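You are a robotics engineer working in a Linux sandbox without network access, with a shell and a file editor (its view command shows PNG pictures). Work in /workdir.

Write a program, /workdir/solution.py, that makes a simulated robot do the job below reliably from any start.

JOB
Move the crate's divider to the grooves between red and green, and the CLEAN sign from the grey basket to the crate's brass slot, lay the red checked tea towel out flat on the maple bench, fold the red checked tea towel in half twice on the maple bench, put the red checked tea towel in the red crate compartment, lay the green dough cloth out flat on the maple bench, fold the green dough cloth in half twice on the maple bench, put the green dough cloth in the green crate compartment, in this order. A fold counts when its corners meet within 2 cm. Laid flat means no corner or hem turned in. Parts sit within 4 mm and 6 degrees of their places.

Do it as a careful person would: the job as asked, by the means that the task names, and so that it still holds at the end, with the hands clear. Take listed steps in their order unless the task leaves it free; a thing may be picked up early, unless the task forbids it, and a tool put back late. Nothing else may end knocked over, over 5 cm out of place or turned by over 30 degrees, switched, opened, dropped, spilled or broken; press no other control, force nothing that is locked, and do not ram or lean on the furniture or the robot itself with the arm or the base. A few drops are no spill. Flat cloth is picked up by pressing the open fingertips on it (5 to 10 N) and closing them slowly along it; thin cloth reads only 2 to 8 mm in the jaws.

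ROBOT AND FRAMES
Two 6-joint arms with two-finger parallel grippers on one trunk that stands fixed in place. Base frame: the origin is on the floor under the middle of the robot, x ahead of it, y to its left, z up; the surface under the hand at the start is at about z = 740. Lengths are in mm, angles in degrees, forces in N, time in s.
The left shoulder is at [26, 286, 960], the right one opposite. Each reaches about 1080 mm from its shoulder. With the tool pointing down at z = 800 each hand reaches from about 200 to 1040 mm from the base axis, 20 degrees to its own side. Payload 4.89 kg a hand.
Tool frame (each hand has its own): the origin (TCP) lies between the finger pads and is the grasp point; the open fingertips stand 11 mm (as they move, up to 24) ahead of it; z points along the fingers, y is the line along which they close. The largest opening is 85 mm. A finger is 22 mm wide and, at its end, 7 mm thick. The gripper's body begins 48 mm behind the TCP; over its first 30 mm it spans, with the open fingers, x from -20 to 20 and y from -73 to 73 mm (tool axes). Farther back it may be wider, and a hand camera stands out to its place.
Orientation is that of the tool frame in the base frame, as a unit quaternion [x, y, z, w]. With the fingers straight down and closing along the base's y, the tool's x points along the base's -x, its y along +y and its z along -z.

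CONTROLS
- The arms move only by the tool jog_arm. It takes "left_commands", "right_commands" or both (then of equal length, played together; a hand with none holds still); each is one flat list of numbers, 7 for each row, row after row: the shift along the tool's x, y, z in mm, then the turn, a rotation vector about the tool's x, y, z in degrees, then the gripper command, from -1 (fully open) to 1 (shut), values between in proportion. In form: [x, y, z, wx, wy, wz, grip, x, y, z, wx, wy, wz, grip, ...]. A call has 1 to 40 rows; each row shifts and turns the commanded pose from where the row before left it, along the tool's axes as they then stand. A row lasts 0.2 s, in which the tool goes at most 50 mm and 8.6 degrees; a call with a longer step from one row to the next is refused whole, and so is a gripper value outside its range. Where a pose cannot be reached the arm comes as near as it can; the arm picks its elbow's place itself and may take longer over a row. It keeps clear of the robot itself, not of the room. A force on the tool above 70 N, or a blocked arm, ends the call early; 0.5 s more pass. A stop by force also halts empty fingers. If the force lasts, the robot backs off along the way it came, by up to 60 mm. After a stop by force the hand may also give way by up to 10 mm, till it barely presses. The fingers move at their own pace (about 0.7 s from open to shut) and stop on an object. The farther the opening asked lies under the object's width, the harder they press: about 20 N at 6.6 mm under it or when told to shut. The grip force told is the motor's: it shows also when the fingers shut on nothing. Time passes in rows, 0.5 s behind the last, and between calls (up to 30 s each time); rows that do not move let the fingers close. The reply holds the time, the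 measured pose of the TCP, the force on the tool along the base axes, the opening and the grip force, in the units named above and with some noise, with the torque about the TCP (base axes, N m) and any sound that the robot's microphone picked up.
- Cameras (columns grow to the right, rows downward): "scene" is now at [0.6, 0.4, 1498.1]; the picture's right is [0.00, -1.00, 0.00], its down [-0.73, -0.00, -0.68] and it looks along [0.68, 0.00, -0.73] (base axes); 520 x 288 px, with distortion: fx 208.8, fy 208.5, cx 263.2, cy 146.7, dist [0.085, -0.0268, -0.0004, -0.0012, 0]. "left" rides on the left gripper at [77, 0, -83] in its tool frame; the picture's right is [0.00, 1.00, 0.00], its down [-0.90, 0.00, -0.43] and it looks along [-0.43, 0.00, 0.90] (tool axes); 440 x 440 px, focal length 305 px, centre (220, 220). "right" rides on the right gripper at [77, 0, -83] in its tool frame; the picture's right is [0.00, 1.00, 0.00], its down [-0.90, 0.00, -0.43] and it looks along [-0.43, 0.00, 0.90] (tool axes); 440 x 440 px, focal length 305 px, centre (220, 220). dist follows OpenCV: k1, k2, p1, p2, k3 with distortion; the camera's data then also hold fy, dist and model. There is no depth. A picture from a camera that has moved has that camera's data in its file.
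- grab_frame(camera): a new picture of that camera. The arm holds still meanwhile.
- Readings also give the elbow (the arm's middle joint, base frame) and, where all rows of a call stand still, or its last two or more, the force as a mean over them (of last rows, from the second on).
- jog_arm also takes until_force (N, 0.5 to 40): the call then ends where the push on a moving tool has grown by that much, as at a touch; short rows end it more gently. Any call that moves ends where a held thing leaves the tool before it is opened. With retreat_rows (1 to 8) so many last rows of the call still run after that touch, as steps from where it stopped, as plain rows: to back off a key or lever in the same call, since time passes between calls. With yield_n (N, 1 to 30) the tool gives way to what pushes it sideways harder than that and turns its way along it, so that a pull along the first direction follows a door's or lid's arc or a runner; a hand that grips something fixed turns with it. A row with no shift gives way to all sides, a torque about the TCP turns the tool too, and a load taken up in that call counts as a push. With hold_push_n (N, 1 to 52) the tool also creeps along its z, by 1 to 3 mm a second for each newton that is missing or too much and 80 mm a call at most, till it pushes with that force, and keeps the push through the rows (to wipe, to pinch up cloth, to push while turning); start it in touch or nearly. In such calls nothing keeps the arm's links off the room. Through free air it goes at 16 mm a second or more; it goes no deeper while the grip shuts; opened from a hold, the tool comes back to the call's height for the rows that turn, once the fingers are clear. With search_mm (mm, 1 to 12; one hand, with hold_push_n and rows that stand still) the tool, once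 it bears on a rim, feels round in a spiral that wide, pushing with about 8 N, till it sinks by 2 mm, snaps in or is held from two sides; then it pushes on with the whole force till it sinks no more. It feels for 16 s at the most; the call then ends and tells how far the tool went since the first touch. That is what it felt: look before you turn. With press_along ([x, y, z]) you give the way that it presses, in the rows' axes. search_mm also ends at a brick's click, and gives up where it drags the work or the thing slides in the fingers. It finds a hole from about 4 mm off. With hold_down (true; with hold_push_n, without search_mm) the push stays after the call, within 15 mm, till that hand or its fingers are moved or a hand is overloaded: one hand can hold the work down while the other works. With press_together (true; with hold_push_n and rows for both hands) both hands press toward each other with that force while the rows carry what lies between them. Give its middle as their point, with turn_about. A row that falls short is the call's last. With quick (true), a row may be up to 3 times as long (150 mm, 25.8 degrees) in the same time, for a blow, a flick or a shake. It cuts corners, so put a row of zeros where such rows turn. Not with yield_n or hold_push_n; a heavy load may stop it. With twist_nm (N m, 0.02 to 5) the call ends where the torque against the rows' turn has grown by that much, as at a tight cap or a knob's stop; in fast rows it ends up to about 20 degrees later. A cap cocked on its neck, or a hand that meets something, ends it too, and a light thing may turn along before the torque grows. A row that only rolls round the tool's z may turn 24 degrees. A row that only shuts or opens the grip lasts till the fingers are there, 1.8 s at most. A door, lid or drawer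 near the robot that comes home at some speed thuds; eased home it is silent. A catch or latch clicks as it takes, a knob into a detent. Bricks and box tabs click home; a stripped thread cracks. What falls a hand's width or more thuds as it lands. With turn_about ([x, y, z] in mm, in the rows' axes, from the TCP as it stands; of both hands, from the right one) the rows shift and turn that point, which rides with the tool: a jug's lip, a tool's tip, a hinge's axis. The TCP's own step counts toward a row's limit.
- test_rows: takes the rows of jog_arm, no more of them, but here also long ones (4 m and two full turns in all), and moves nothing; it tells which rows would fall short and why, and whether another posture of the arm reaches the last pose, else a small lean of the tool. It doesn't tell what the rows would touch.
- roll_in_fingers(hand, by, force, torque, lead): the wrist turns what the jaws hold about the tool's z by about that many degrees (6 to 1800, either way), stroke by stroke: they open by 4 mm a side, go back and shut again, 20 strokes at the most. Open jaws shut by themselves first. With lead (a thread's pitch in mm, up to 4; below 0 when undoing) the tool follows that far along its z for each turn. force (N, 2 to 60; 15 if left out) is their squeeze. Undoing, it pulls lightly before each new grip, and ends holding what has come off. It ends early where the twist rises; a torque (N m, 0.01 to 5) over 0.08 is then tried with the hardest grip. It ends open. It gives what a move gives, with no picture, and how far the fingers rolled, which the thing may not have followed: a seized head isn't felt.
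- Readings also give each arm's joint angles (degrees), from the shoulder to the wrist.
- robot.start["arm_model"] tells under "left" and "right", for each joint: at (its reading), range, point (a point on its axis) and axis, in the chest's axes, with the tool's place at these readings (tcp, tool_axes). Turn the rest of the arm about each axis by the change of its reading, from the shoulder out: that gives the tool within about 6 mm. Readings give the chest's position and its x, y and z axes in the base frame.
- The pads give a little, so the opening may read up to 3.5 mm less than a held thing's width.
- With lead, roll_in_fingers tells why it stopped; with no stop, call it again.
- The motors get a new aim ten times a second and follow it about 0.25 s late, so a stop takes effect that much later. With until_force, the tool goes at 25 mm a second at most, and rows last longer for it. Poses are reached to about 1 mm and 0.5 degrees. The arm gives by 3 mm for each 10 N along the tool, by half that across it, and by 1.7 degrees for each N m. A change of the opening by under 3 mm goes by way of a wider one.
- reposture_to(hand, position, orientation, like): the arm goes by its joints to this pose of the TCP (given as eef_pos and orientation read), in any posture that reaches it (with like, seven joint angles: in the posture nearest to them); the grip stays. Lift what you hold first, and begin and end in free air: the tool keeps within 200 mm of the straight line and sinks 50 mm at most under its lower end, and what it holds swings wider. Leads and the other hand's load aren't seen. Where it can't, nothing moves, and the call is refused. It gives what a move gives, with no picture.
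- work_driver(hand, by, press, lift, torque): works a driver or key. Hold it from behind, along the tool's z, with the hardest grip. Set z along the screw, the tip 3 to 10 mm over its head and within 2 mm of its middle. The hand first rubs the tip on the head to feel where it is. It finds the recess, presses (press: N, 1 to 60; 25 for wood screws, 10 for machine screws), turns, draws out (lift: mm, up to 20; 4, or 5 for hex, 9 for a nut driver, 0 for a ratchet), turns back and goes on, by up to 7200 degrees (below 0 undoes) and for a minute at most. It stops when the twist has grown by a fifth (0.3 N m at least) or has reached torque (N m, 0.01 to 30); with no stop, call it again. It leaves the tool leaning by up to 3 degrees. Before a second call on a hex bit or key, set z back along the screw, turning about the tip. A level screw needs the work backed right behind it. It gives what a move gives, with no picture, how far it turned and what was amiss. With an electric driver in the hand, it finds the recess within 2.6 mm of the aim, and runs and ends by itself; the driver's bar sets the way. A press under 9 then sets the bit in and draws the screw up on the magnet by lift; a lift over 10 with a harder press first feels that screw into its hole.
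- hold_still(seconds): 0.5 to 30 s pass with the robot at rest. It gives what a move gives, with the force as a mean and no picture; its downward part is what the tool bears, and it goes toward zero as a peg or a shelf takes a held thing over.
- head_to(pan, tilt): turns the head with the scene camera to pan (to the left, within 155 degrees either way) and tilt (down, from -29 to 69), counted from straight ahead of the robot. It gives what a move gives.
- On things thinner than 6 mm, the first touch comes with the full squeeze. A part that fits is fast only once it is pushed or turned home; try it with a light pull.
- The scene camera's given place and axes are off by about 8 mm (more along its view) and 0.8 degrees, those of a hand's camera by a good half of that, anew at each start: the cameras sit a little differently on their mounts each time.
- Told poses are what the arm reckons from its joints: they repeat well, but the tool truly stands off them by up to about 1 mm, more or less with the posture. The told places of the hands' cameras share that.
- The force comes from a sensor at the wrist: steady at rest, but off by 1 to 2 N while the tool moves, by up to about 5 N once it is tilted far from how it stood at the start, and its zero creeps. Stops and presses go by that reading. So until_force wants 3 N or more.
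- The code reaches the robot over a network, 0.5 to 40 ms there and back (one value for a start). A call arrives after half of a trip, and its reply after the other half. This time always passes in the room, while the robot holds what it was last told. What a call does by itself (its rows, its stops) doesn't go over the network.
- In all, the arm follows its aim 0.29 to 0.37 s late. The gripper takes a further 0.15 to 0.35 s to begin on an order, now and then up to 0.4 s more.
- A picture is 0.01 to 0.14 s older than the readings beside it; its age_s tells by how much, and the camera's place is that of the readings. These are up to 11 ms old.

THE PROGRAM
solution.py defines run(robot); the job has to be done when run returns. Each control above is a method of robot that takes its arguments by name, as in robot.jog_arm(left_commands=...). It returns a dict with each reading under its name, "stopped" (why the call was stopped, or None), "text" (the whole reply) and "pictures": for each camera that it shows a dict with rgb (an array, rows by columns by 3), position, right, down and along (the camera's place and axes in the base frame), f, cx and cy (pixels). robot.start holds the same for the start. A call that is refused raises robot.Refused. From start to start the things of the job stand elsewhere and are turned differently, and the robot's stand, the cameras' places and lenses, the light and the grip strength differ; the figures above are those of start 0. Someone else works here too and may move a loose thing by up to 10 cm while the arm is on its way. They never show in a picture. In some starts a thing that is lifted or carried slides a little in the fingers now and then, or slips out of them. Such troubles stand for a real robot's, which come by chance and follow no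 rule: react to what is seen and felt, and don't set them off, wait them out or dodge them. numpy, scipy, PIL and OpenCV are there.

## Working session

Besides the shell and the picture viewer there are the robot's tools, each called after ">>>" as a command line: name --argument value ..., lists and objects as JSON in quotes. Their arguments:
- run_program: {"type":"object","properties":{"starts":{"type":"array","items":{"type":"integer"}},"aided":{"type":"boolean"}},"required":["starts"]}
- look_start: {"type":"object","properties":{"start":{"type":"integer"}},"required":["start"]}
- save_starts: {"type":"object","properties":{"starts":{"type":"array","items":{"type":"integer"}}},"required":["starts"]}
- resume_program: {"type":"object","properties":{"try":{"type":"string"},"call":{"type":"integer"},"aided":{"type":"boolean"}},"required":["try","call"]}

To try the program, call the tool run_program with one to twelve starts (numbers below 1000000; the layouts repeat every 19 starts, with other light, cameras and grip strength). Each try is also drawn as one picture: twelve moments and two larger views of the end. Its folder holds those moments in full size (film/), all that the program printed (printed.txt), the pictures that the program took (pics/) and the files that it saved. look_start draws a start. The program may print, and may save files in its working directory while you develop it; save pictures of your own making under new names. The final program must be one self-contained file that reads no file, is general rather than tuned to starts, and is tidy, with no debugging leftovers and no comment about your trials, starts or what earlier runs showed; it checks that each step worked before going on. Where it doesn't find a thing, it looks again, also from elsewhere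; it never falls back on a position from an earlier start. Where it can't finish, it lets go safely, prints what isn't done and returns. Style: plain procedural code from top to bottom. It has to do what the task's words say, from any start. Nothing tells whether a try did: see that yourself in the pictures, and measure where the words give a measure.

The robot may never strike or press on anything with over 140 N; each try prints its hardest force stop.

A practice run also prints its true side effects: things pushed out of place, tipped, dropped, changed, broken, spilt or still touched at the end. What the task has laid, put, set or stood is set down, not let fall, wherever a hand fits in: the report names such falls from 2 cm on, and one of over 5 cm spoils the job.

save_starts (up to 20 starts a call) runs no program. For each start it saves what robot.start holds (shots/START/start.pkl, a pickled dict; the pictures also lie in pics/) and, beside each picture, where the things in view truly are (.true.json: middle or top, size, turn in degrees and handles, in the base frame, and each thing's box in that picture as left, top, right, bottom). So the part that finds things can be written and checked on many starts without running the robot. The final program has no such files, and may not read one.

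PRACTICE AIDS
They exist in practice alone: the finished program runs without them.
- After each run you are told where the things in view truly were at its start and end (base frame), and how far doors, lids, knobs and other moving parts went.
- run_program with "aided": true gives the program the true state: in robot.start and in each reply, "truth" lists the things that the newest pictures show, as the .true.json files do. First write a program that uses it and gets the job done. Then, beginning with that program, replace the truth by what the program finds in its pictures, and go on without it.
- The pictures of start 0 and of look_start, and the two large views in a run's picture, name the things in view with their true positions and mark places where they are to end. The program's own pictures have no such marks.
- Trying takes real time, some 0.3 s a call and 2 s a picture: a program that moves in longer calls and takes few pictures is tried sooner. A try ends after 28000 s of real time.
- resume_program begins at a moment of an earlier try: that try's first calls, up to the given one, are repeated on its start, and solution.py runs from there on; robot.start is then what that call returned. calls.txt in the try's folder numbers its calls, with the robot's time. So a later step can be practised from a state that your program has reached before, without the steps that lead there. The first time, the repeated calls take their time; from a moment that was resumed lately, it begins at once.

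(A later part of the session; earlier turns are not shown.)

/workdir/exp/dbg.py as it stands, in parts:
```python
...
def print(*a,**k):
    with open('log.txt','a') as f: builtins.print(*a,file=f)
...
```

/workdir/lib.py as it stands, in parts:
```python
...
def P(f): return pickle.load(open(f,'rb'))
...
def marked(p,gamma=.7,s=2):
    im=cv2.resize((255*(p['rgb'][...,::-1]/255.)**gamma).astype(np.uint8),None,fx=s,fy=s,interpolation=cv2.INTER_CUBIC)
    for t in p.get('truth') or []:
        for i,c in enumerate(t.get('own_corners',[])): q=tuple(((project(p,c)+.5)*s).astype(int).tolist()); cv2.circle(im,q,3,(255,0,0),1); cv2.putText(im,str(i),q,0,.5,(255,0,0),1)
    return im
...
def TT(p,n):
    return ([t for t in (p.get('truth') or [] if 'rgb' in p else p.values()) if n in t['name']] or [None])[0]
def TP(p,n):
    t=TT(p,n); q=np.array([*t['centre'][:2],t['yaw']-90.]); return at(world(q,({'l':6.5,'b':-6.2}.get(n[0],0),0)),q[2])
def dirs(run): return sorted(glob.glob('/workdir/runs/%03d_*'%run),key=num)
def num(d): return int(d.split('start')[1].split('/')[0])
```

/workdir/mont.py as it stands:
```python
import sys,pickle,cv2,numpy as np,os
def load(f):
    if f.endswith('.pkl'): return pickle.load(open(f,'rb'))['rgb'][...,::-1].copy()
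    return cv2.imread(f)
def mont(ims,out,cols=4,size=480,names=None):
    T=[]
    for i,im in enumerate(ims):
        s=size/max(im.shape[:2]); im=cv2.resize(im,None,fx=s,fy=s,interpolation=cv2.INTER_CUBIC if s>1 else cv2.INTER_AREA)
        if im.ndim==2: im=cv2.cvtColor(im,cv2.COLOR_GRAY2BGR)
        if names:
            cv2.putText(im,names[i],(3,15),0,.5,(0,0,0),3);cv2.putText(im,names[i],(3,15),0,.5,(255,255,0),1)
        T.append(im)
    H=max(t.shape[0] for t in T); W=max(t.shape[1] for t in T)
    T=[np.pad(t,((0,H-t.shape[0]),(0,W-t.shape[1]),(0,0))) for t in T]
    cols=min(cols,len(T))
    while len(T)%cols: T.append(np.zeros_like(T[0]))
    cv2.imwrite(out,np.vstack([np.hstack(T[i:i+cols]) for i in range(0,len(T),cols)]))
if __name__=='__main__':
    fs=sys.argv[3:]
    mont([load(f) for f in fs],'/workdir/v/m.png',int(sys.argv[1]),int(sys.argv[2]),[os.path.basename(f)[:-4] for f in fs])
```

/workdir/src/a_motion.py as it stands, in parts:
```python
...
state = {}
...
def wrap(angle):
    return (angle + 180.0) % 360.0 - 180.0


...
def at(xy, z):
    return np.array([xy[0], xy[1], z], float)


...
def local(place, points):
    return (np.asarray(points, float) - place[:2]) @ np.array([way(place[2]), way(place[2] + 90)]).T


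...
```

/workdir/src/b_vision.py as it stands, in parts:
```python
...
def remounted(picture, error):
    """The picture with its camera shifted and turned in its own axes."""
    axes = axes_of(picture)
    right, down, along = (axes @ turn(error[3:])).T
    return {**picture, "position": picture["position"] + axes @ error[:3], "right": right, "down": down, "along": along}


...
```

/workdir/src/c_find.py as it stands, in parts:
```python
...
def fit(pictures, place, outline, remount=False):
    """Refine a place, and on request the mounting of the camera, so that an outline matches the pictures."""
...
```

>>> run_program --starts '[21,22,23,28,31,34,37,27]' --aided true

```text
start 21: the program ran to its end; ended at 59 s after 39 calls; force stops 0; side effects: none; picture: runs/032_start21/film.png
truly, at the start (base frame, mm): linen crate middle [693.0, -387.0, 765.0], turned -163.0 degrees; crate divider middle [741.0, -547.0, 779.0], turned -163.0 degrees; clean sign middle [432.0, 245.0, 781.0], turned -87.0 degrees; red checked tea towel middle [713.0, 262.0, 759.0], its own corners [[805.0, 376.0, 746.0], [609.0, 366.0, 768.0], [649.0, 149.0, 747.0], [806.0, 160.0, 749.0]], 32% lying open; maple bench top [810.0, -10.0, 740.0], turned 90.0 degrees; red crate compartment top [722.0, -481.0, 746.0], turned -163.0 degrees; green dough cloth middle [541.0, 252.0, 758.0], its own corners [[613.0, 339.0, 767.0], [441.0, 341.0, 753.0], [455.0, 148.0, 745.0], [640.0, 162.0, 745.0]], 46% lying open; green crate compartment top [665.0, -291.0, 746.0], turned -163.0 degrees; grey wash basket middle [625.0, 256.0, 767.0], turned -87.0 degrees
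truly, at the end (base frame, mm): linen crate middle [604.0, -446.0, 765.0], turned -98.0 degrees; crate divider middle [769.0, -471.0, 779.0], turned -98.0 degrees; clean sign middle [432.0, 245.0, 781.0], turned -87.0 degrees; red checked tea towel middle [713.0, 262.0, 759.0], its own corners [[805.0, 376.0, 746.0], [609.0, 366.0, 768.0], [649.0, 149.0, 747.0], [806.0, 160.0, 749.0]], 32% lying open; maple bench top [810.0, -10.0, 740.0], turned 90.0 degrees; red crate compartment top [701.0, -460.0, 746.0], turned -98.0 degrees; green dough cloth middle [541.0, 252.0, 758.0], its own corners [[613.0, 339.0, 767.0], [441.0, 341.0, 753.0], [455.0, 148.0, 745.0], [640.0, 162.0, 745.0]], 46% lying open; green crate compartment top [505.0, -432.0, 746.0], turned -98.0 degrees; grey wash basket middle [625.0, 256.0, 767.0], turned -87.0 degrees

start 22: the program ran to its end; ended at 102 s after 61 calls; force stops 0; side effects: none; picture: runs/032_start22/film.png
truly, at the start (base frame, mm): linen crate middle [657.0, -360.0, 765.0], turned 56.0 degrees; crate divider middle [518.0, -267.0, 779.0], turned 56.0 degrees; clean sign middle [387.0, 401.0, 781.0], turned -102.0 degrees; red checked tea towel middle [662.0, 343.0, 759.0], its own corners [[781.0, 429.0, 746.0], [590.0, 471.0, 767.0], [571.0, 252.0, 747.0], [726.0, 221.0, 749.0]], 33% lying open; maple bench top [760.0, 40.0, 740.0], turned 90.0 degrees; red crate compartment top [575.0, -305.0, 746.0], turned 56.0 degrees; green dough cloth middle [494.0, 380.0, 758.0], its own corners [[586.0, 445.0, 767.0], [421.0, 492.0, 753.0], [383.0, 301.0, 745.0], [566.0, 266.0, 745.0]], 46% lying open; green crate compartment top [740.0, -415.0, 746.0], turned 56.0 degrees; grey wash basket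 middle [576.0, 361.0, 767.0], turned -102.0 degrees
truly, at the end (base frame, mm): linen crate middle [562.0, -439.0, 765.0], turned 90.0 degrees; crate divider middle [568.0, -439.0, 779.0], turned 90.0 degrees; clean sign middle [757.0, -440.0, 781.0], turned 89.0 degrees; red checked tea towel middle [662.0, 282.0, 759.0], its own corners [[782.0, 367.0, 746.0], [590.0, 411.0, 767.0], [570.0, 191.0, 747.0], [725.0, 159.0, 749.0]], 33% lying open; maple bench top [760.0, 40.0, 740.0], turned 90.0 degrees; red crate compartment top [463.0, -439.0, 746.0], turned 90.0 degrees; green dough cloth middle [494.0, 320.0, 758.0], its own corners [[587.0, 384.0, 767.0], [422.0, 432.0, 753.0], [382.0, 242.0, 745.0], [565.0, 206.0, 745.0]], 47% lying open; green crate compartment top [661.0, -440.0, 746.0], turned 90.0 degrees

start 23: the program ran to its end; ended at 135 s after 92 calls; force stops 0; side effects: none; picture: runs/032_start23/film.png
truly, at the start (base frame, mm): linen crate middle [749.0, -103.0, 765.0], turned -85.0 degrees; crate divider middle [916.0, -89.0, 779.0], turned -85.0 degrees; clean sign middle [426.0, 514.0, 781.0], turned -92.0 degrees; red checked tea towel middle [707.0, 504.0, 759.0], its own corners [[809.0, 609.0, 746.0], [614.0, 618.0, 768.0], [632.0, 398.0, 747.0], [790.0, 394.0, 749.0]], 32% lying open; maple bench top [810.0, 190.0, 740.0], turned 90.0 degrees; red crate compartment top [847.0, -94.0, 746.0], turned -85.0 degrees; green dough cloth middle [535.0, 511.0, 758.0], its own corners [[614.0, 590.0, 767.0], [444.0, 609.0, 753.0], [439.0, 415.0, 745.0], [625.0, 412.0, 745.0]], 46% lying open; green crate compartment top [650.0, -111.0, 746.0], turned -85.0 degrees; grey wash basket middle [618.0, 507.0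, 767.0], turned -92.0 degrees
truly, at the end (base frame, mm): linen crate middle [630.0, -350.0, 765.0], turned -89.0 degrees; crate divider middle [632.0, -349.0, 779.0], turned -74.0 degrees; clean sign middle [426.0, 514.0, 781.0], turned -92.0 degrees; red checked tea towel middle [707.0, 504.0, 759.0], its own corners [[809.0, 609.0, 746.0], [614.0, 618.0, 768.0], [632.0, 398.0, 747.0], [790.0, 394.0, 749.0]], 32% lying open; maple bench top [810.0, 190.0, 740.0], turned 90.0 degrees; red crate compartment top [728.0, -347.0, 746.0], turned -89.0 degrees; green dough cloth middle [535.0, 511.0, 758.0], its own corners [[614.0, 590.0, 767.0], [444.0, 609.0, 753.0], [439.0, 415.0, 745.0], [625.0, 412.0, 745.0]], 46% lying open; green crate compartment top [530.0, -352.0, 746.0], turned -89.0 degrees; grey wash basket middle [618.0, 507.0, 767.0], turned -92.0 degrees

start 28: the program ran to its end; ended at 126 s after 81 calls; force stops 0; side effects: none; picture: runs/032_start28/film.png
truly, at the start (base frame, mm): linen crate middle [706.0, -254.0, 765.0], turned 87.0 degrees; crate divider middle [538.0, -246.0, 779.0], turned 87.0 degrees; clean sign middle [490.0, 505.0, 781.0], turned -95.0 degrees; red checked tea towel middle [770.0, 482.0, 759.0], its own corners [[877.0, 582.0, 746.0], [682.0, 600.0, 768.0], [691.0, 380.0, 747.0], [848.0, 369.0, 749.0]], 32% lying open; maple bench top [860.0, 190.0, 740.0], turned 90.0 degrees; red crate compartment top [607.0, -249.0, 746.0], turned 87.0 degrees; green dough cloth middle [598.0, 497.0, 758.0], its own corners [[682.0, 573.0, 766.0], [512.0, 599.0, 753.0], [498.0, 405.0, 745.0], [684.0, 394.0, 745.0]], 46% lying open; green crate compartment top [805.0, -258.0, 746.0], turned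 87.0 degrees; grey wash basket middle [682.0, 489.0, 767.0], turned -95.0 degrees
truly, at the end (base frame, mm): linen crate middle [662.0, -355.0, 765.0], turned 91.0 degrees; crate divider middle [678.0, -354.0, 779.0], turned 104.0 degrees; clean sign middle [490.0, 505.0, 781.0], turned -95.0 degrees; red checked tea towel middle [770.0, 482.0, 759.0], its own corners [[877.0, 582.0, 746.0], [682.0, 600.0, 768.0], [691.0, 380.0, 747.0], [848.0, 369.0, 749.0]], 32% lying open; maple bench top [860.0, 190.0, 740.0], turned 90.0 degrees; red crate compartment top [564.0, -356.0, 746.0], turned 91.0 degrees; green dough cloth middle [598.0, 497.0, 758.0], its own corners [[682.0, 573.0, 766.0], [512.0, 599.0, 753.0], [498.0, 405.0, 745.0], [684.0, 394.0, 745.0]], 46% lying open; green crate compartment top [762.0, -354.0, 746.0], turned 91.0 degrees; grey wash basket middle [682.0, 489.0, 767.0], turned -95.0 degrees

start 31: the program ran to its end; ended at 179 s after 120 calls; force stops 0; side effects: linen divider is still touched; picture: runs/032_start31/film.png
truly, at the start (base frame, mm): linen crate middle [649.0, -293.0, 765.0], turned 174.0 degrees; crate divider middle [631.0, -459.0, 779.0], turned 174.0 degrees; clean sign middle [339.0, 385.0, 781.0], turned -89.0 degrees; red checked tea towel middle [620.0, 389.0, 759.0], its own corners [[717.0, 498.0, 746.0], [522.0, 498.0, 768.0], [551.0, 280.0, 747.0], [709.0, 283.0, 749.0]], 32% lying open; maple bench top [710.0, 90.0, 740.0], turned 90.0 degrees; red crate compartment top [639.0, -391.0, 746.0], turned 174.0 degrees; green dough cloth middle [448.0, 388.0, 758.0], its own corners [[524.0, 471.0, 767.0], [353.0, 481.0, 753.0], [357.0, 287.0, 745.0], [543.0, 293.0, 745.0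]], 46% lying open; green crate compartment top [659.0, -194.0, 746.0], turned 174.0 degrees; grey wash basket middle [532.0, 388.0, 767.0], turned -89.0 degrees
truly, at the end (base frame, mm): linen crate middle [514.0, -440.0, 765.0], turned 92.0 degrees; crate divider middle [522.0, -445.0, 839.0], turned 93.0 degrees; clean sign middle [339.0, 385.0, 781.0], turned -89.0 degrees; red checked tea towel middle [620.0, 389.0, 759.0], its own corners [[717.0, 498.0, 746.0], [522.0, 498.0, 768.0], [551.0, 280.0, 747.0], [709.0, 283.0, 749.0]], 32% lying open; maple bench top [710.0, 90.0, 740.0], turned 90.0 degrees; red crate compartment top [416.0, -444.0, 746.0], turned 92.0 degrees; green dough cloth middle [448.0, 388.0, 758.0], its own corners [[524.0, 471.0, 767.0], [353.0, 481.0, 753.0], [357.0, 287.0, 745.0], [543.0, 293.0, 745.0]], 46% lying open; green crate compartment top [613.0, -436.0, 746.0], turned 92.0 degrees; grey wash basket middle [532.0, 388.0, 767.0], turned -89.0 degrees

start 34: the program ran to its end; ended at 173 s after 113 calls; force stops 0; side effects: linen divider is still touched; picture: runs/032_start34/film.png
truly, at the start (base frame, mm): linen crate middle [879.0, -377.0, 765.0], turned 10.0 degrees; crate divider middle [850.0, -212.0, 779.0], turned 10.0 degrees; clean sign middle [531.0, 363.0, 781.0], turned -86.0 degrees; red checked tea towel middle [812.0, 384.0, 759.0], its own corners [[902.0, 500.0, 746.0], [707.0, 487.0, 768.0], [750.0, 271.0, 747.0], [907.0, 284.0, 749.0]], 32% lying open; maple bench top [910.0, 90.0, 740.0], turned 90.0 degrees; red crate compartment top [862.0, -280.0, 746.0], turned 10.0 degrees; green dough cloth middle [640.0, 372.0, 758.0], its own corners [[711.0, 460.0, 767.0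], [539.0, 460.0, 753.0], [556.0, 266.0, 745.0], [741.0, 284.0, 745.0]], 46% lying open; green crate compartment top [896.0, -475.0, 746.0], turned 10.0 degrees; grey wash basket middle [724.0, 378.0, 767.0], turned -86.0 degrees
truly, at the end (base frame, mm): linen crate middle [708.0, -441.0, 765.0], turned 88.0 degrees; crate divider middle [716.0, -452.0, 840.0], turned 88.0 degrees; clean sign middle [531.0, 363.0, 781.0], turned -86.0 degrees; red checked tea towel middle [812.0, 384.0, 759.0], its own corners [[902.0, 500.0, 746.0], [707.0, 487.0, 768.0], [750.0, 271.0, 747.0], [907.0, 284.0, 749.0]], 32% lying open; maple bench top [910.0, 90.0, 740.0], turned 90.0 degrees; red crate compartment top [609.0, -438.0, 746.0], turned 88.0 degrees; green dough cloth middle [640.0, 372.0, 758.0], its own corners [[711.0, 460.0, 767.0], [539.0, 460.0, 753.0], [556.0, 266.0, 745.0], [741.0, 284.0, 745.0]], 46% lying open; green crate compartment top [807.0, -444.0, 746.0], turned 88.0 degrees; grey wash basket middle [724.0, 378.0, 767.0], turned -86.0 degrees

start 37: the program ran to its end; ended at 85 s after 52 calls; force stops 0; side effects: none; picture: runs/032_start37/film.png
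truly, at the start (base frame, mm): linen crate middle [765.0, -359.0, 765.0], turned -51.0 degrees; crate divider middle [896.0, -255.0, 779.0], turned -51.0 degrees; clean sign middle [488.0, 286.0, 781.0], turned -88.0 degrees; red checked tea towel middle [770.0, 296.0, 759.0], its own corners [[864.0, 408.0, 746.0], [669.0, 403.0, 768.0], [703.0, 185.0, 747.0], [860.0, 192.0, 749.0]], 32% lying open; maple bench top [860.0, 40.0, 740.0], turned 90.0 degrees; red crate compartment top [842.0, -298.0, 746.0], turned -51.0 degrees; green dough cloth middle [598.0, 291.0, 758.0], its own corners [[672.0, 376.0, 766.0], [500.0, 383.0, 753.0], [509.0, 189.0, 745.0], [694.0, 198.0, 745.0]], 46% lying open; green crate compartment top [688.0, -421.0, 746.0], turned -51.0 degrees; grey wash basket middle [681.0, 293.0, 767.0], turned -88.0 degrees
truly, at the end (base frame, mm): linen crate middle [683.0, -441.0, 765.0], turned -88.0 degrees; crate divider middle [676.0, -444.0, 820.0], turned -88.0 degrees; clean sign middle [488.0, 286.0, 781.0], turned -88.0 degrees; red checked tea towel middle [770.0, 296.0, 759.0], its own corners [[864.0, 408.0, 746.0], [669.0, 403.0, 768.0], [703.0, 185.0, 747.0], [860.0, 192.0, 749.0]], 32% lying open; maple bench top [860.0, 40.0, 740.0], turned 90.0 degrees; red crate compartment top [782.0, -438.0, 746.0], turned -88.0 degrees; green dough cloth middle [598.0, 291.0, 758.0], its own corners [[672.0, 376.0, 766.0], [500.0, 383.0, 753.0], [509.0, 189.0, 745.0], [694.0, 198.0, 745.0]], 46% lying open; green crate compartment top [584.0, -444.0, 746.0], turned -88.0 degrees; grey wash basket middle [681.0, 293.0, 767.0], turned -88.0 degrees

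start 27: the program ran to its end; ended at 125 s after 81 calls; force stops 0; side effects: none; picture: runs/032_start27/film.png
truly, at the start (base frame, mm): linen crate middle [578.0, -307.0, 765.0], turned 105.0 degrees; crate divider middle [416.0, -349.0, 779.0], turned 105.0 degrees; clean sign middle [376.0, 369.0, 781.0], turned -93.0 degrees; red checked tea towel middle [657.0, 354.0, 759.0], its own corners [[762.0, 457.0, 746.0], [566.0, 470.0, 768.0], [581.0, 250.0, 747.0], [739.0, 243.0, 749.0]], 32% lying open; maple bench top [760.0, 90.0, 740.0], turned 90.0 degrees; red crate compartment top [482.0, -332.0, 746.0], turned 105.0 degrees; green dough cloth middle [486.0, 364.0, 758.0], its own corners [[567.0, 443.0, 766.0], [396.0, 464.0, 753.0], [388.0, 270.0, 745.0], [574.0, 264.0, 745.0]], 46% lying open; green crate compartment top [674.0, -282.0, 746.0], turned 105.0 degrees; grey wash basket middle [569.0, 359.0, 767.0], turned -93.0 degrees
truly, at the end (base frame, mm): linen crate middle [565.0, -439.0, 765.0], turned 90.0 degrees; crate divider middle [571.0, -438.0, 779.0], turned 90.0 degrees; clean sign middle [760.0, -439.0, 781.0], turned 90.0 degrees; red checked tea towel middle [658.0, 330.0, 759.0], its own corners [[765.0, 431.0, 746.0], [570.0, 447.0, 768.0], [580.0, 227.0, 747.0], [738.0, 216.0, 749.0]], 33% lying open; maple bench top [760.0, 90.0, 740.0], turned 90.0 degrees; red crate compartment top [466.0, -439.0, 746.0], turned 90.0 degrees; green dough cloth middle [487.0, 344.0, 758.0], its own corners [[570.0, 420.0, 766.0], [400.0, 445.0, 754.0], [386.0, 251.0, 745.0], [573.0, 241.0, 745.0]], 46% lying open; green crate compartment top [664.0, -440.0, 746.0], turned 90.0 degrees
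```

```bash
cd /workdir && for s in 21 23 31 37; do echo "== $s"; grep -v '^> fit' runs/032_start$s/log.txt | cut -c1-200 | head -48; done; grep -h '##' runs/032_start{22,27,28,34}/log.txt
```

```text
== 21
## survey [ 0.2 -1.2 -0. ] [ 0.4 -0.8 -0.4] [ -9.8 -16.2]
> lower #13 t=18 (right 796.00) -> 796.40
> take #14 t=20 (right [ 801.1 -307.2 796. ] arr 26 24) -> True
> lower #20 t=32 (right 796.00) -> 796.60
> take #21 t=33 (right [ 578.8 -317.2 796. ] arr 26 24) -> True
> lower #27 t=42 (right 796.00) -> 796.30
> take #28 t=44 (right [ 578.5 -317.7 796. ] arr 26 24) -> True
> lower #34 t=53 (right 796.00) -> 795.80
> take #35 t=54 (right [ 578.1 -317.3 796. ] arr 26 24) -> True
## FAIL the crate cannot be moved
== 23
## survey [ 0.9 -0.9  0.6] [ 0.2  0.  -0. ] [-9.4  5.3]
> lower #13 t=16 (right 796.00) -> 795.90
> take #14 t=18 (right [691.4 18.4 796. ] arr 26 24) -> True
> slide #18 t=25 (crate [ 615.6 -349.7 180. ]) -> None
> divider_in #20 t=26 (pic [ 622.9 -349.3 182.2]) -> -174.00
> lower #22 t=33 (right 800.00) -> 800.00
> take #23 t=34 (right [ 796.8 -342.5 800. ] arr 22 42) -> True
> hover #26 t=38 (0 90.00 925.00) -> None
probe 0.0 5.0 0.9 -0.012
probe 0.0 1.5 0.2 0.019
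probe 0.0 -1.5 0.4 0.01
probe 0.0 -4.0 2.7 -0.15
probe 1.6 5.0 1.2 -0.002
probe 1.6 1.5 0.5 -0.009
probe 1.6 -1.5 0.5 -0.008
probe 1.6 -4.0 1.6 -0.382
probe 3.2 5.0 0.0 -0.0
probe 3.2 1.5 0.4 -0.003
probe 3.2 -1.5 2.0 -0.12
probe 4.8 5.0 0.1 0.019
probe 4.8 1.5 0.7 0.058
probe 4.8 -1.5 2.2 0.36
probe 4.0 5.0 0.0 0.008
probe 4.0 1.5 0.7 -0.003
probe 4.0 -1.5 3.0 0.159
probe 3.2 5.0 0.3 0.006
probe 3.2 1.5 -0.3 0.005
probe 3.2 -1.5 0.6 -0.158
probe 3.6 5.0 -0.1 0.017
probe 3.6 1.5 0.3 -0.004
probe 3.6 -1.5 1.4 0.08
probe 3.6 -4.0 1.9 0.056
  #58 jog 9r 2s t=80 r [621.9, -352.3, 820.5] F[0.3, 0.1, 2.6] o6.1 g24.3 stopped in row 6 (right hand): the force on the tool changed by as muc 
> lower #58 t=80 (right 797.00 12) -> 820.50
> feel_divider_in #58 t=80 (90.00 800.00) -> False
  #62 jog 7r 1s t=85 r [622.5, -352.0, 859.9] F[0.2, -0.5, 1.1] o0.0 g16.4 stopped in row 3 (right hand): the force on the tool changed by as muc 
> lower #62 t=85 (right 831.00 5) -> 859.90
> height_of #63 t=86 ([ 621.9 -352.3 820.5] 272.21 812.00) -> 835.90
> divider_in #65 t=89 (pic [ 622.1 -349.2 182.3]) -> 0
> lower #67 t=96 (right 800.00) -> 799.60
> take #68 t=97 (right [ 622.1 -349.2 800. ] arr 22 42) -> True
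> hover #71 t=100 (0 90.00 925.00) -> None
probe 0.0 5.0 -0.1 0.013
probe 0.0 1.5 0.2 0.013
probe 0.0 -1.5 0.3 0.016
probe 0.0 -4.0 -0.2 0.021
  #77 jog 9r 2s t=110 r [620.9, -350.4, 799.5] F[0.2, -1.3, 1.3] o6.1 g24.4 stopped in row 9 (right hand): the force on the tool changed by as muc 
> lower #77 t=110 (right 797.00 12) -> 799.50
== 31
## survey [1.9 0.5 0.9] [-0.3  0.6 -1.1] [-6.6 -3.6]
> lower #13 t=16 (right 796.00) -> 795.50
> take #14 t=17 (right [ 527.8 -235.7 796. ] arr 26 24) -> True
> slide #18 t=25 (crate [ 518.4 -440. 0. ]) -> None
> divider_in #20 t=26 (pic [ 523.6 -440. 2.5]) -> -174.00
> lower #22 t=33 (right 800.00) -> 800.80
> take #23 t=34 (right [ 349.7 -447.5 800. ] arr 22 42) -> True
> hover #26 t=38 (0 -90.00 925.00) -> None
probe 0.0 5.0 -0.2 0.004
probe 0.0 1.5 0.0 0.004
probe 0.0 -1.5 2.8 0.048
probe 0.0 -4.0 9.2 0.222
probe -1.6 5.0 0.1 -0.001
probe -1.6 1.5 0.4 -0.002
probe -1.6 -1.5 4.8 -0.09
probe -1.6 -4.0 12.2 -0.262
probe -0.8 5.0 0.4 0.012
probe -0.8 1.5 1.1 -0.01
probe -0.8 -1.5 3.9 0.003
probe -0.8 -4.0 10.5 0.406
probe -1.2 5.0 0.3 -0.18
probe -1.0 5.0 2.6 0.179
probe -1.1 5.0 4.0 -0.103
probe -1.1 5.0 1.1 0.014
probe -1.1 1.5 4.1 0.066
probe -1.1 -1.5 7.1 -0.084
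probe -1.1 -4.0 7.3 -0.126
probe -1.0 5.0 0.8 -0.032
probe -1.0 1.5 1.2 -0.047
probe -1.0 -1.5 0.9 -0.04
probe -1.0 -4.0 0.4 -0.027
  #58 jog 9r 1s t=82 r [525.7, -442.9, 827.5] F[0.2, -0.7, 1.3] o5.9 g41.6 stopped in row 5 (right hand): the force on the tool changed by as muc 
> lower #58 t=82 (right 797.00 12) -> 827.50
> feel_divider_in #58 t=82 (-90.00 800.00) -> False
  #62 jog 8r 1s t=88 r [525.6, -442.9, 860.3] F[-0.2, -0.4, 1.2] o0.0 g32.9 stopped in row 4 (right hand): the force on the tool changed by as muc 
> lower #62 t=88 (right 831.00 5) -> 860.30
> height_of #63 t=88 ([ 525.7 -443. 827.4] -86.75 812.00) -> 836.30
> divider_in #65 t=92 (pic [ 521.5 -440.4 2.9]) -> 0
> lower #67 t=98 (right 800.00) -> 800.60
> take #68 t=100 (right [ 521.5 -440.4 800. ] arr 22 42) -> True
> hover #71 t=103 (0 -90.00 925.00) -> None
probe 0.0 5.0 -0.3 0.0
probe 0.0 1.5 -0.3 -0.003
probe 0.0 -1.5 0.1 -0.003
probe 0.0 -4.0 -0.4 0.009
  #77 jog 9r 2s t=113 r [523.5, -441.0, 800.8] F[0.3, -3.6, 0.5] o5.9 g41.4 stopped in row 9 (right hand): the force on the tool changed by as muc 
> lower #77 t=113 (right 797.00 12) -> 800.80
> feel_divider_in #77 t=113 (-90.00 800.00) -> True
== 37
## survey [0.  0.3 0.1] [0.5 0.7 0.3] [-3.9 -4.3]
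> lower #13 t=16 (right 796.00) -> 796.20
> take #14 t=18 (right [ 710.4 -242. 796. ] arr 26 24) -> True
> slide #18 t=24 (crate [ 671.1 -440. 180. ]) -> None
> divider_in #20 t=25 (pic [ 675.9 -441.2 182.2]) -> -174.00
> lower #22 t=32 (right 800.00) -> 800.00
> take #23 t=33 (right [ 849.8 -434.4 800. ] arr 22 42) -> True
> hover #26 t=37 (0 90.00 925.00) -> None
probe 0.0 5.0 -0.5 -0.007
probe 0.0 1.5 -0.1 -0.006
probe 0.0 -1.5 -0.6 0.026
probe 0.0 -4.0 1.7 0.024
  #32 jog 9r 1s t=46 r [675.5, -441.3, 840.8] F[0.4, 0.2, 1.1] o6.1 g36.3 stopped in row 3 (right hand): the force on the tool changed by as muc 
> lower #32 t=46 (right 797.00 12) -> 840.80
> feel_divider_in #32 t=46 (90.00 800.00) -> False
  #36 jog 11r 1s t=51 r [676.0, -441.2, 877.0] F[0.3, -0.3, 1.3] o0.0 g27.8 stopped in row 4 (right hand): the force on the tool changed by as muc 
> lower #36 t=51 (right 831.00 5) -> 877.00
> height_of #37 t=52 ([ 675.2 -441.3 840.1] 272.31 812.00) -> 853.00
> divider_in #39 t=55 (pic [ 676.2 -441.5 182.2]) -> 0
  #41 jog 9r 2s t=61 r [676.1, -442.3, 805.3] F[-0.3, -0.9, 1.2] o22.3 g0.1 stopped in row 9 (right hand): the force on the tool changed by as muc 
> lower #41 t=61 (right 800.00) -> 805.30
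> take #42 t=62 (right [ 676.2 -441.5 800. ] arr 22 42) -> False
> divider_in #44 t=66 (pic [ 676.5 -441.5 182.3]) -> 0
  #46 jog 9r 2s t=72 r [677.3, -441.8, 805.0] F[-0.6, -0.7, 1.2] o22.3 g0.0 stopped in row 9 (right hand): the force on the tool changed by as muc 
> lower #46 t=72 (right 800.00) -> 805.00
> take #47 t=74 (right [ 676.5 -441.5 800. ] arr 22 42) -> False
> divider_in #49 t=77 (pic [ 676.4 -441.5 182.3]) -> 0
  #51 jog 9r 1s t=83 r [677.7, -442.1, 805.0] F[0.5, -1.1, 1.7] o22.0 g0.0 stopped in row 9 (right hand): the force on the tool changed by as muc 
> lower #51 t=83 (right 800.00) -> 805.00
> take #52 t=84 (right [ 676.4 -441.5 800. ] arr 22 42) -> False
## FAIL the divider does not go into the grooves
## survey [-0.3  1.3  0. ] [ 0.9 -0.7 -0.2] [-7.1 -4.4]
## end [ 0.4  0.7 -0.3] (array([-0.5, -0. ]), 779.0, 0, np.float64(0.0)) (array([188.5,  -1. ]), 781.0, 0, np.float64(-1.0))
## survey [-1.4  0.6 -0.7] [ 0.4  1.2 -0.9] [-3.2  6.9]
## end [-1.1 -0.5 -0.4] (array([-0.5,  1. ]), 779.0, 0, np.float64(0.0)) (array([188.5,   0. ]), 781.0, 0, np.float64(0.0))
## survey [ 1.1 -0.1  1. ] [-1.7 -1.  -0.3] [-8.5 -0.5]
## FAIL the divider does not go into the grooves
## survey [ 2.1 -0.  -0.9] [ 0.   0.5 -0.3] [-6.5 -6.5]
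## FAIL the divider does not go into the grooves
```

```bash
cd /workdir && cat > t3.py <<'E'
exec(open('lib.py').read())
def df(a,b): return np.array([*local(b,a[:2]),wrap(a[2]-b[2])])
ims=[]
for d in dirs(32):
    fs=[f for f in sorted(glob.glob(d+'/p*right.pkl')) if 'hover' in P(f)['who']]
    if not fs: continue
    p=P(fs[0]); state.update(p['state']); c=TP(p,'linen'); q=remounted(p,state['mounts']['right'])
    e,_,sh=fit([q],state['crate'],crate_edges); t=TT(p,'divider'); pos,R=p['poses']['right']
    print(num(d),'before',df(state['crate'],c),'hover',df(e,c),round(sh,2),'div-tcp',t and (local(at(pos,c[2]),t['centre'][:2]),t['centre'][2]-pos[2],t['tilt'],wrap(t['yaw']-90-c[2])),state['mounts']['right'])
    if num(d) in(23,31,37,28): ims.append(marked(p))
print(t)
mont(ims,'v/m.png',2,700)
E
python3 t3.py
```

```text
22 before [ 0.2  0.8 -0.3] hover [-0.4  1.3 -0.3] 0.59 div-tcp (array([-0.2, -0.8]), np.float64(-20.799999999999955), 0, np.float64(0.0)) [2.  1.7 7.  0.  0.2 0.1]
23 before [ 0.5 -0.8  1.2] hover [ 2.2 -1.2  1.2] 0.91 div-tcp (array([0.4, 2. ]), np.float64(-20.5), 0, np.float64(1.0)) [ 1.6 -2.4 -6.   0.2  0.1 -0.6]
27 before [-0.9  0.7 -0.5] hover [-0.8  1.2 -0.5] 0.6 div-tcp (array([-0.1,  0.2]), np.float64(-21.200000000000045), 0, np.float64(0.0)) [-1.5 -1.4 -5.3  0.  -0.1  0.4]
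28 before [ 0.2 -0.5  0. ] hover [ 1.6 -0.8  0.2] 0.65 div-tcp (array([-0.7,  0.5]), np.float64(-20.5), 1, np.float64(0.0)) [ 1.8 -1.3 -5.4 -0.   0.4 -0.8]
31 before [0.1 0.7 0.5] hover [ 1.4 -1.1  1.3] 0.7 div-tcp (array([0.4, 2.6]), np.float64(-21.600000000000023), 0, np.float64(0.0)) [ -0.3   2.3 -14.3   0.5   0.1  -0.6]
34 before [-0.  -1.3 -0.4] hover [ 1.3 -1.9 -0.3] 0.69 div-tcp (array([ 0.3, -3.1]), np.float64(-46.10000000000002), 1, np.float64(0.0)) [ -6.9  -4.  -15.2   0.5   0.2   0.7]
37 before [ 0.6 -0.1  0.2] hover [1.2 0.1 0.3] 0.66 div-tcp (array([-0.2,  2.4]), np.float64(-21.399999999999977), 0, np.float64(0.0)) [ 2.2 -1.1 -4.9 -0.   0.  -0.6]
{'name': 'crate divider', 'centre': [676.0, -444.0, 903.0], 'size': [241.0, 6.0, 66.0], 'yaw': -88.0, 'tilt': 0, 'foot_top_z': [870.0, 937.0]}
```

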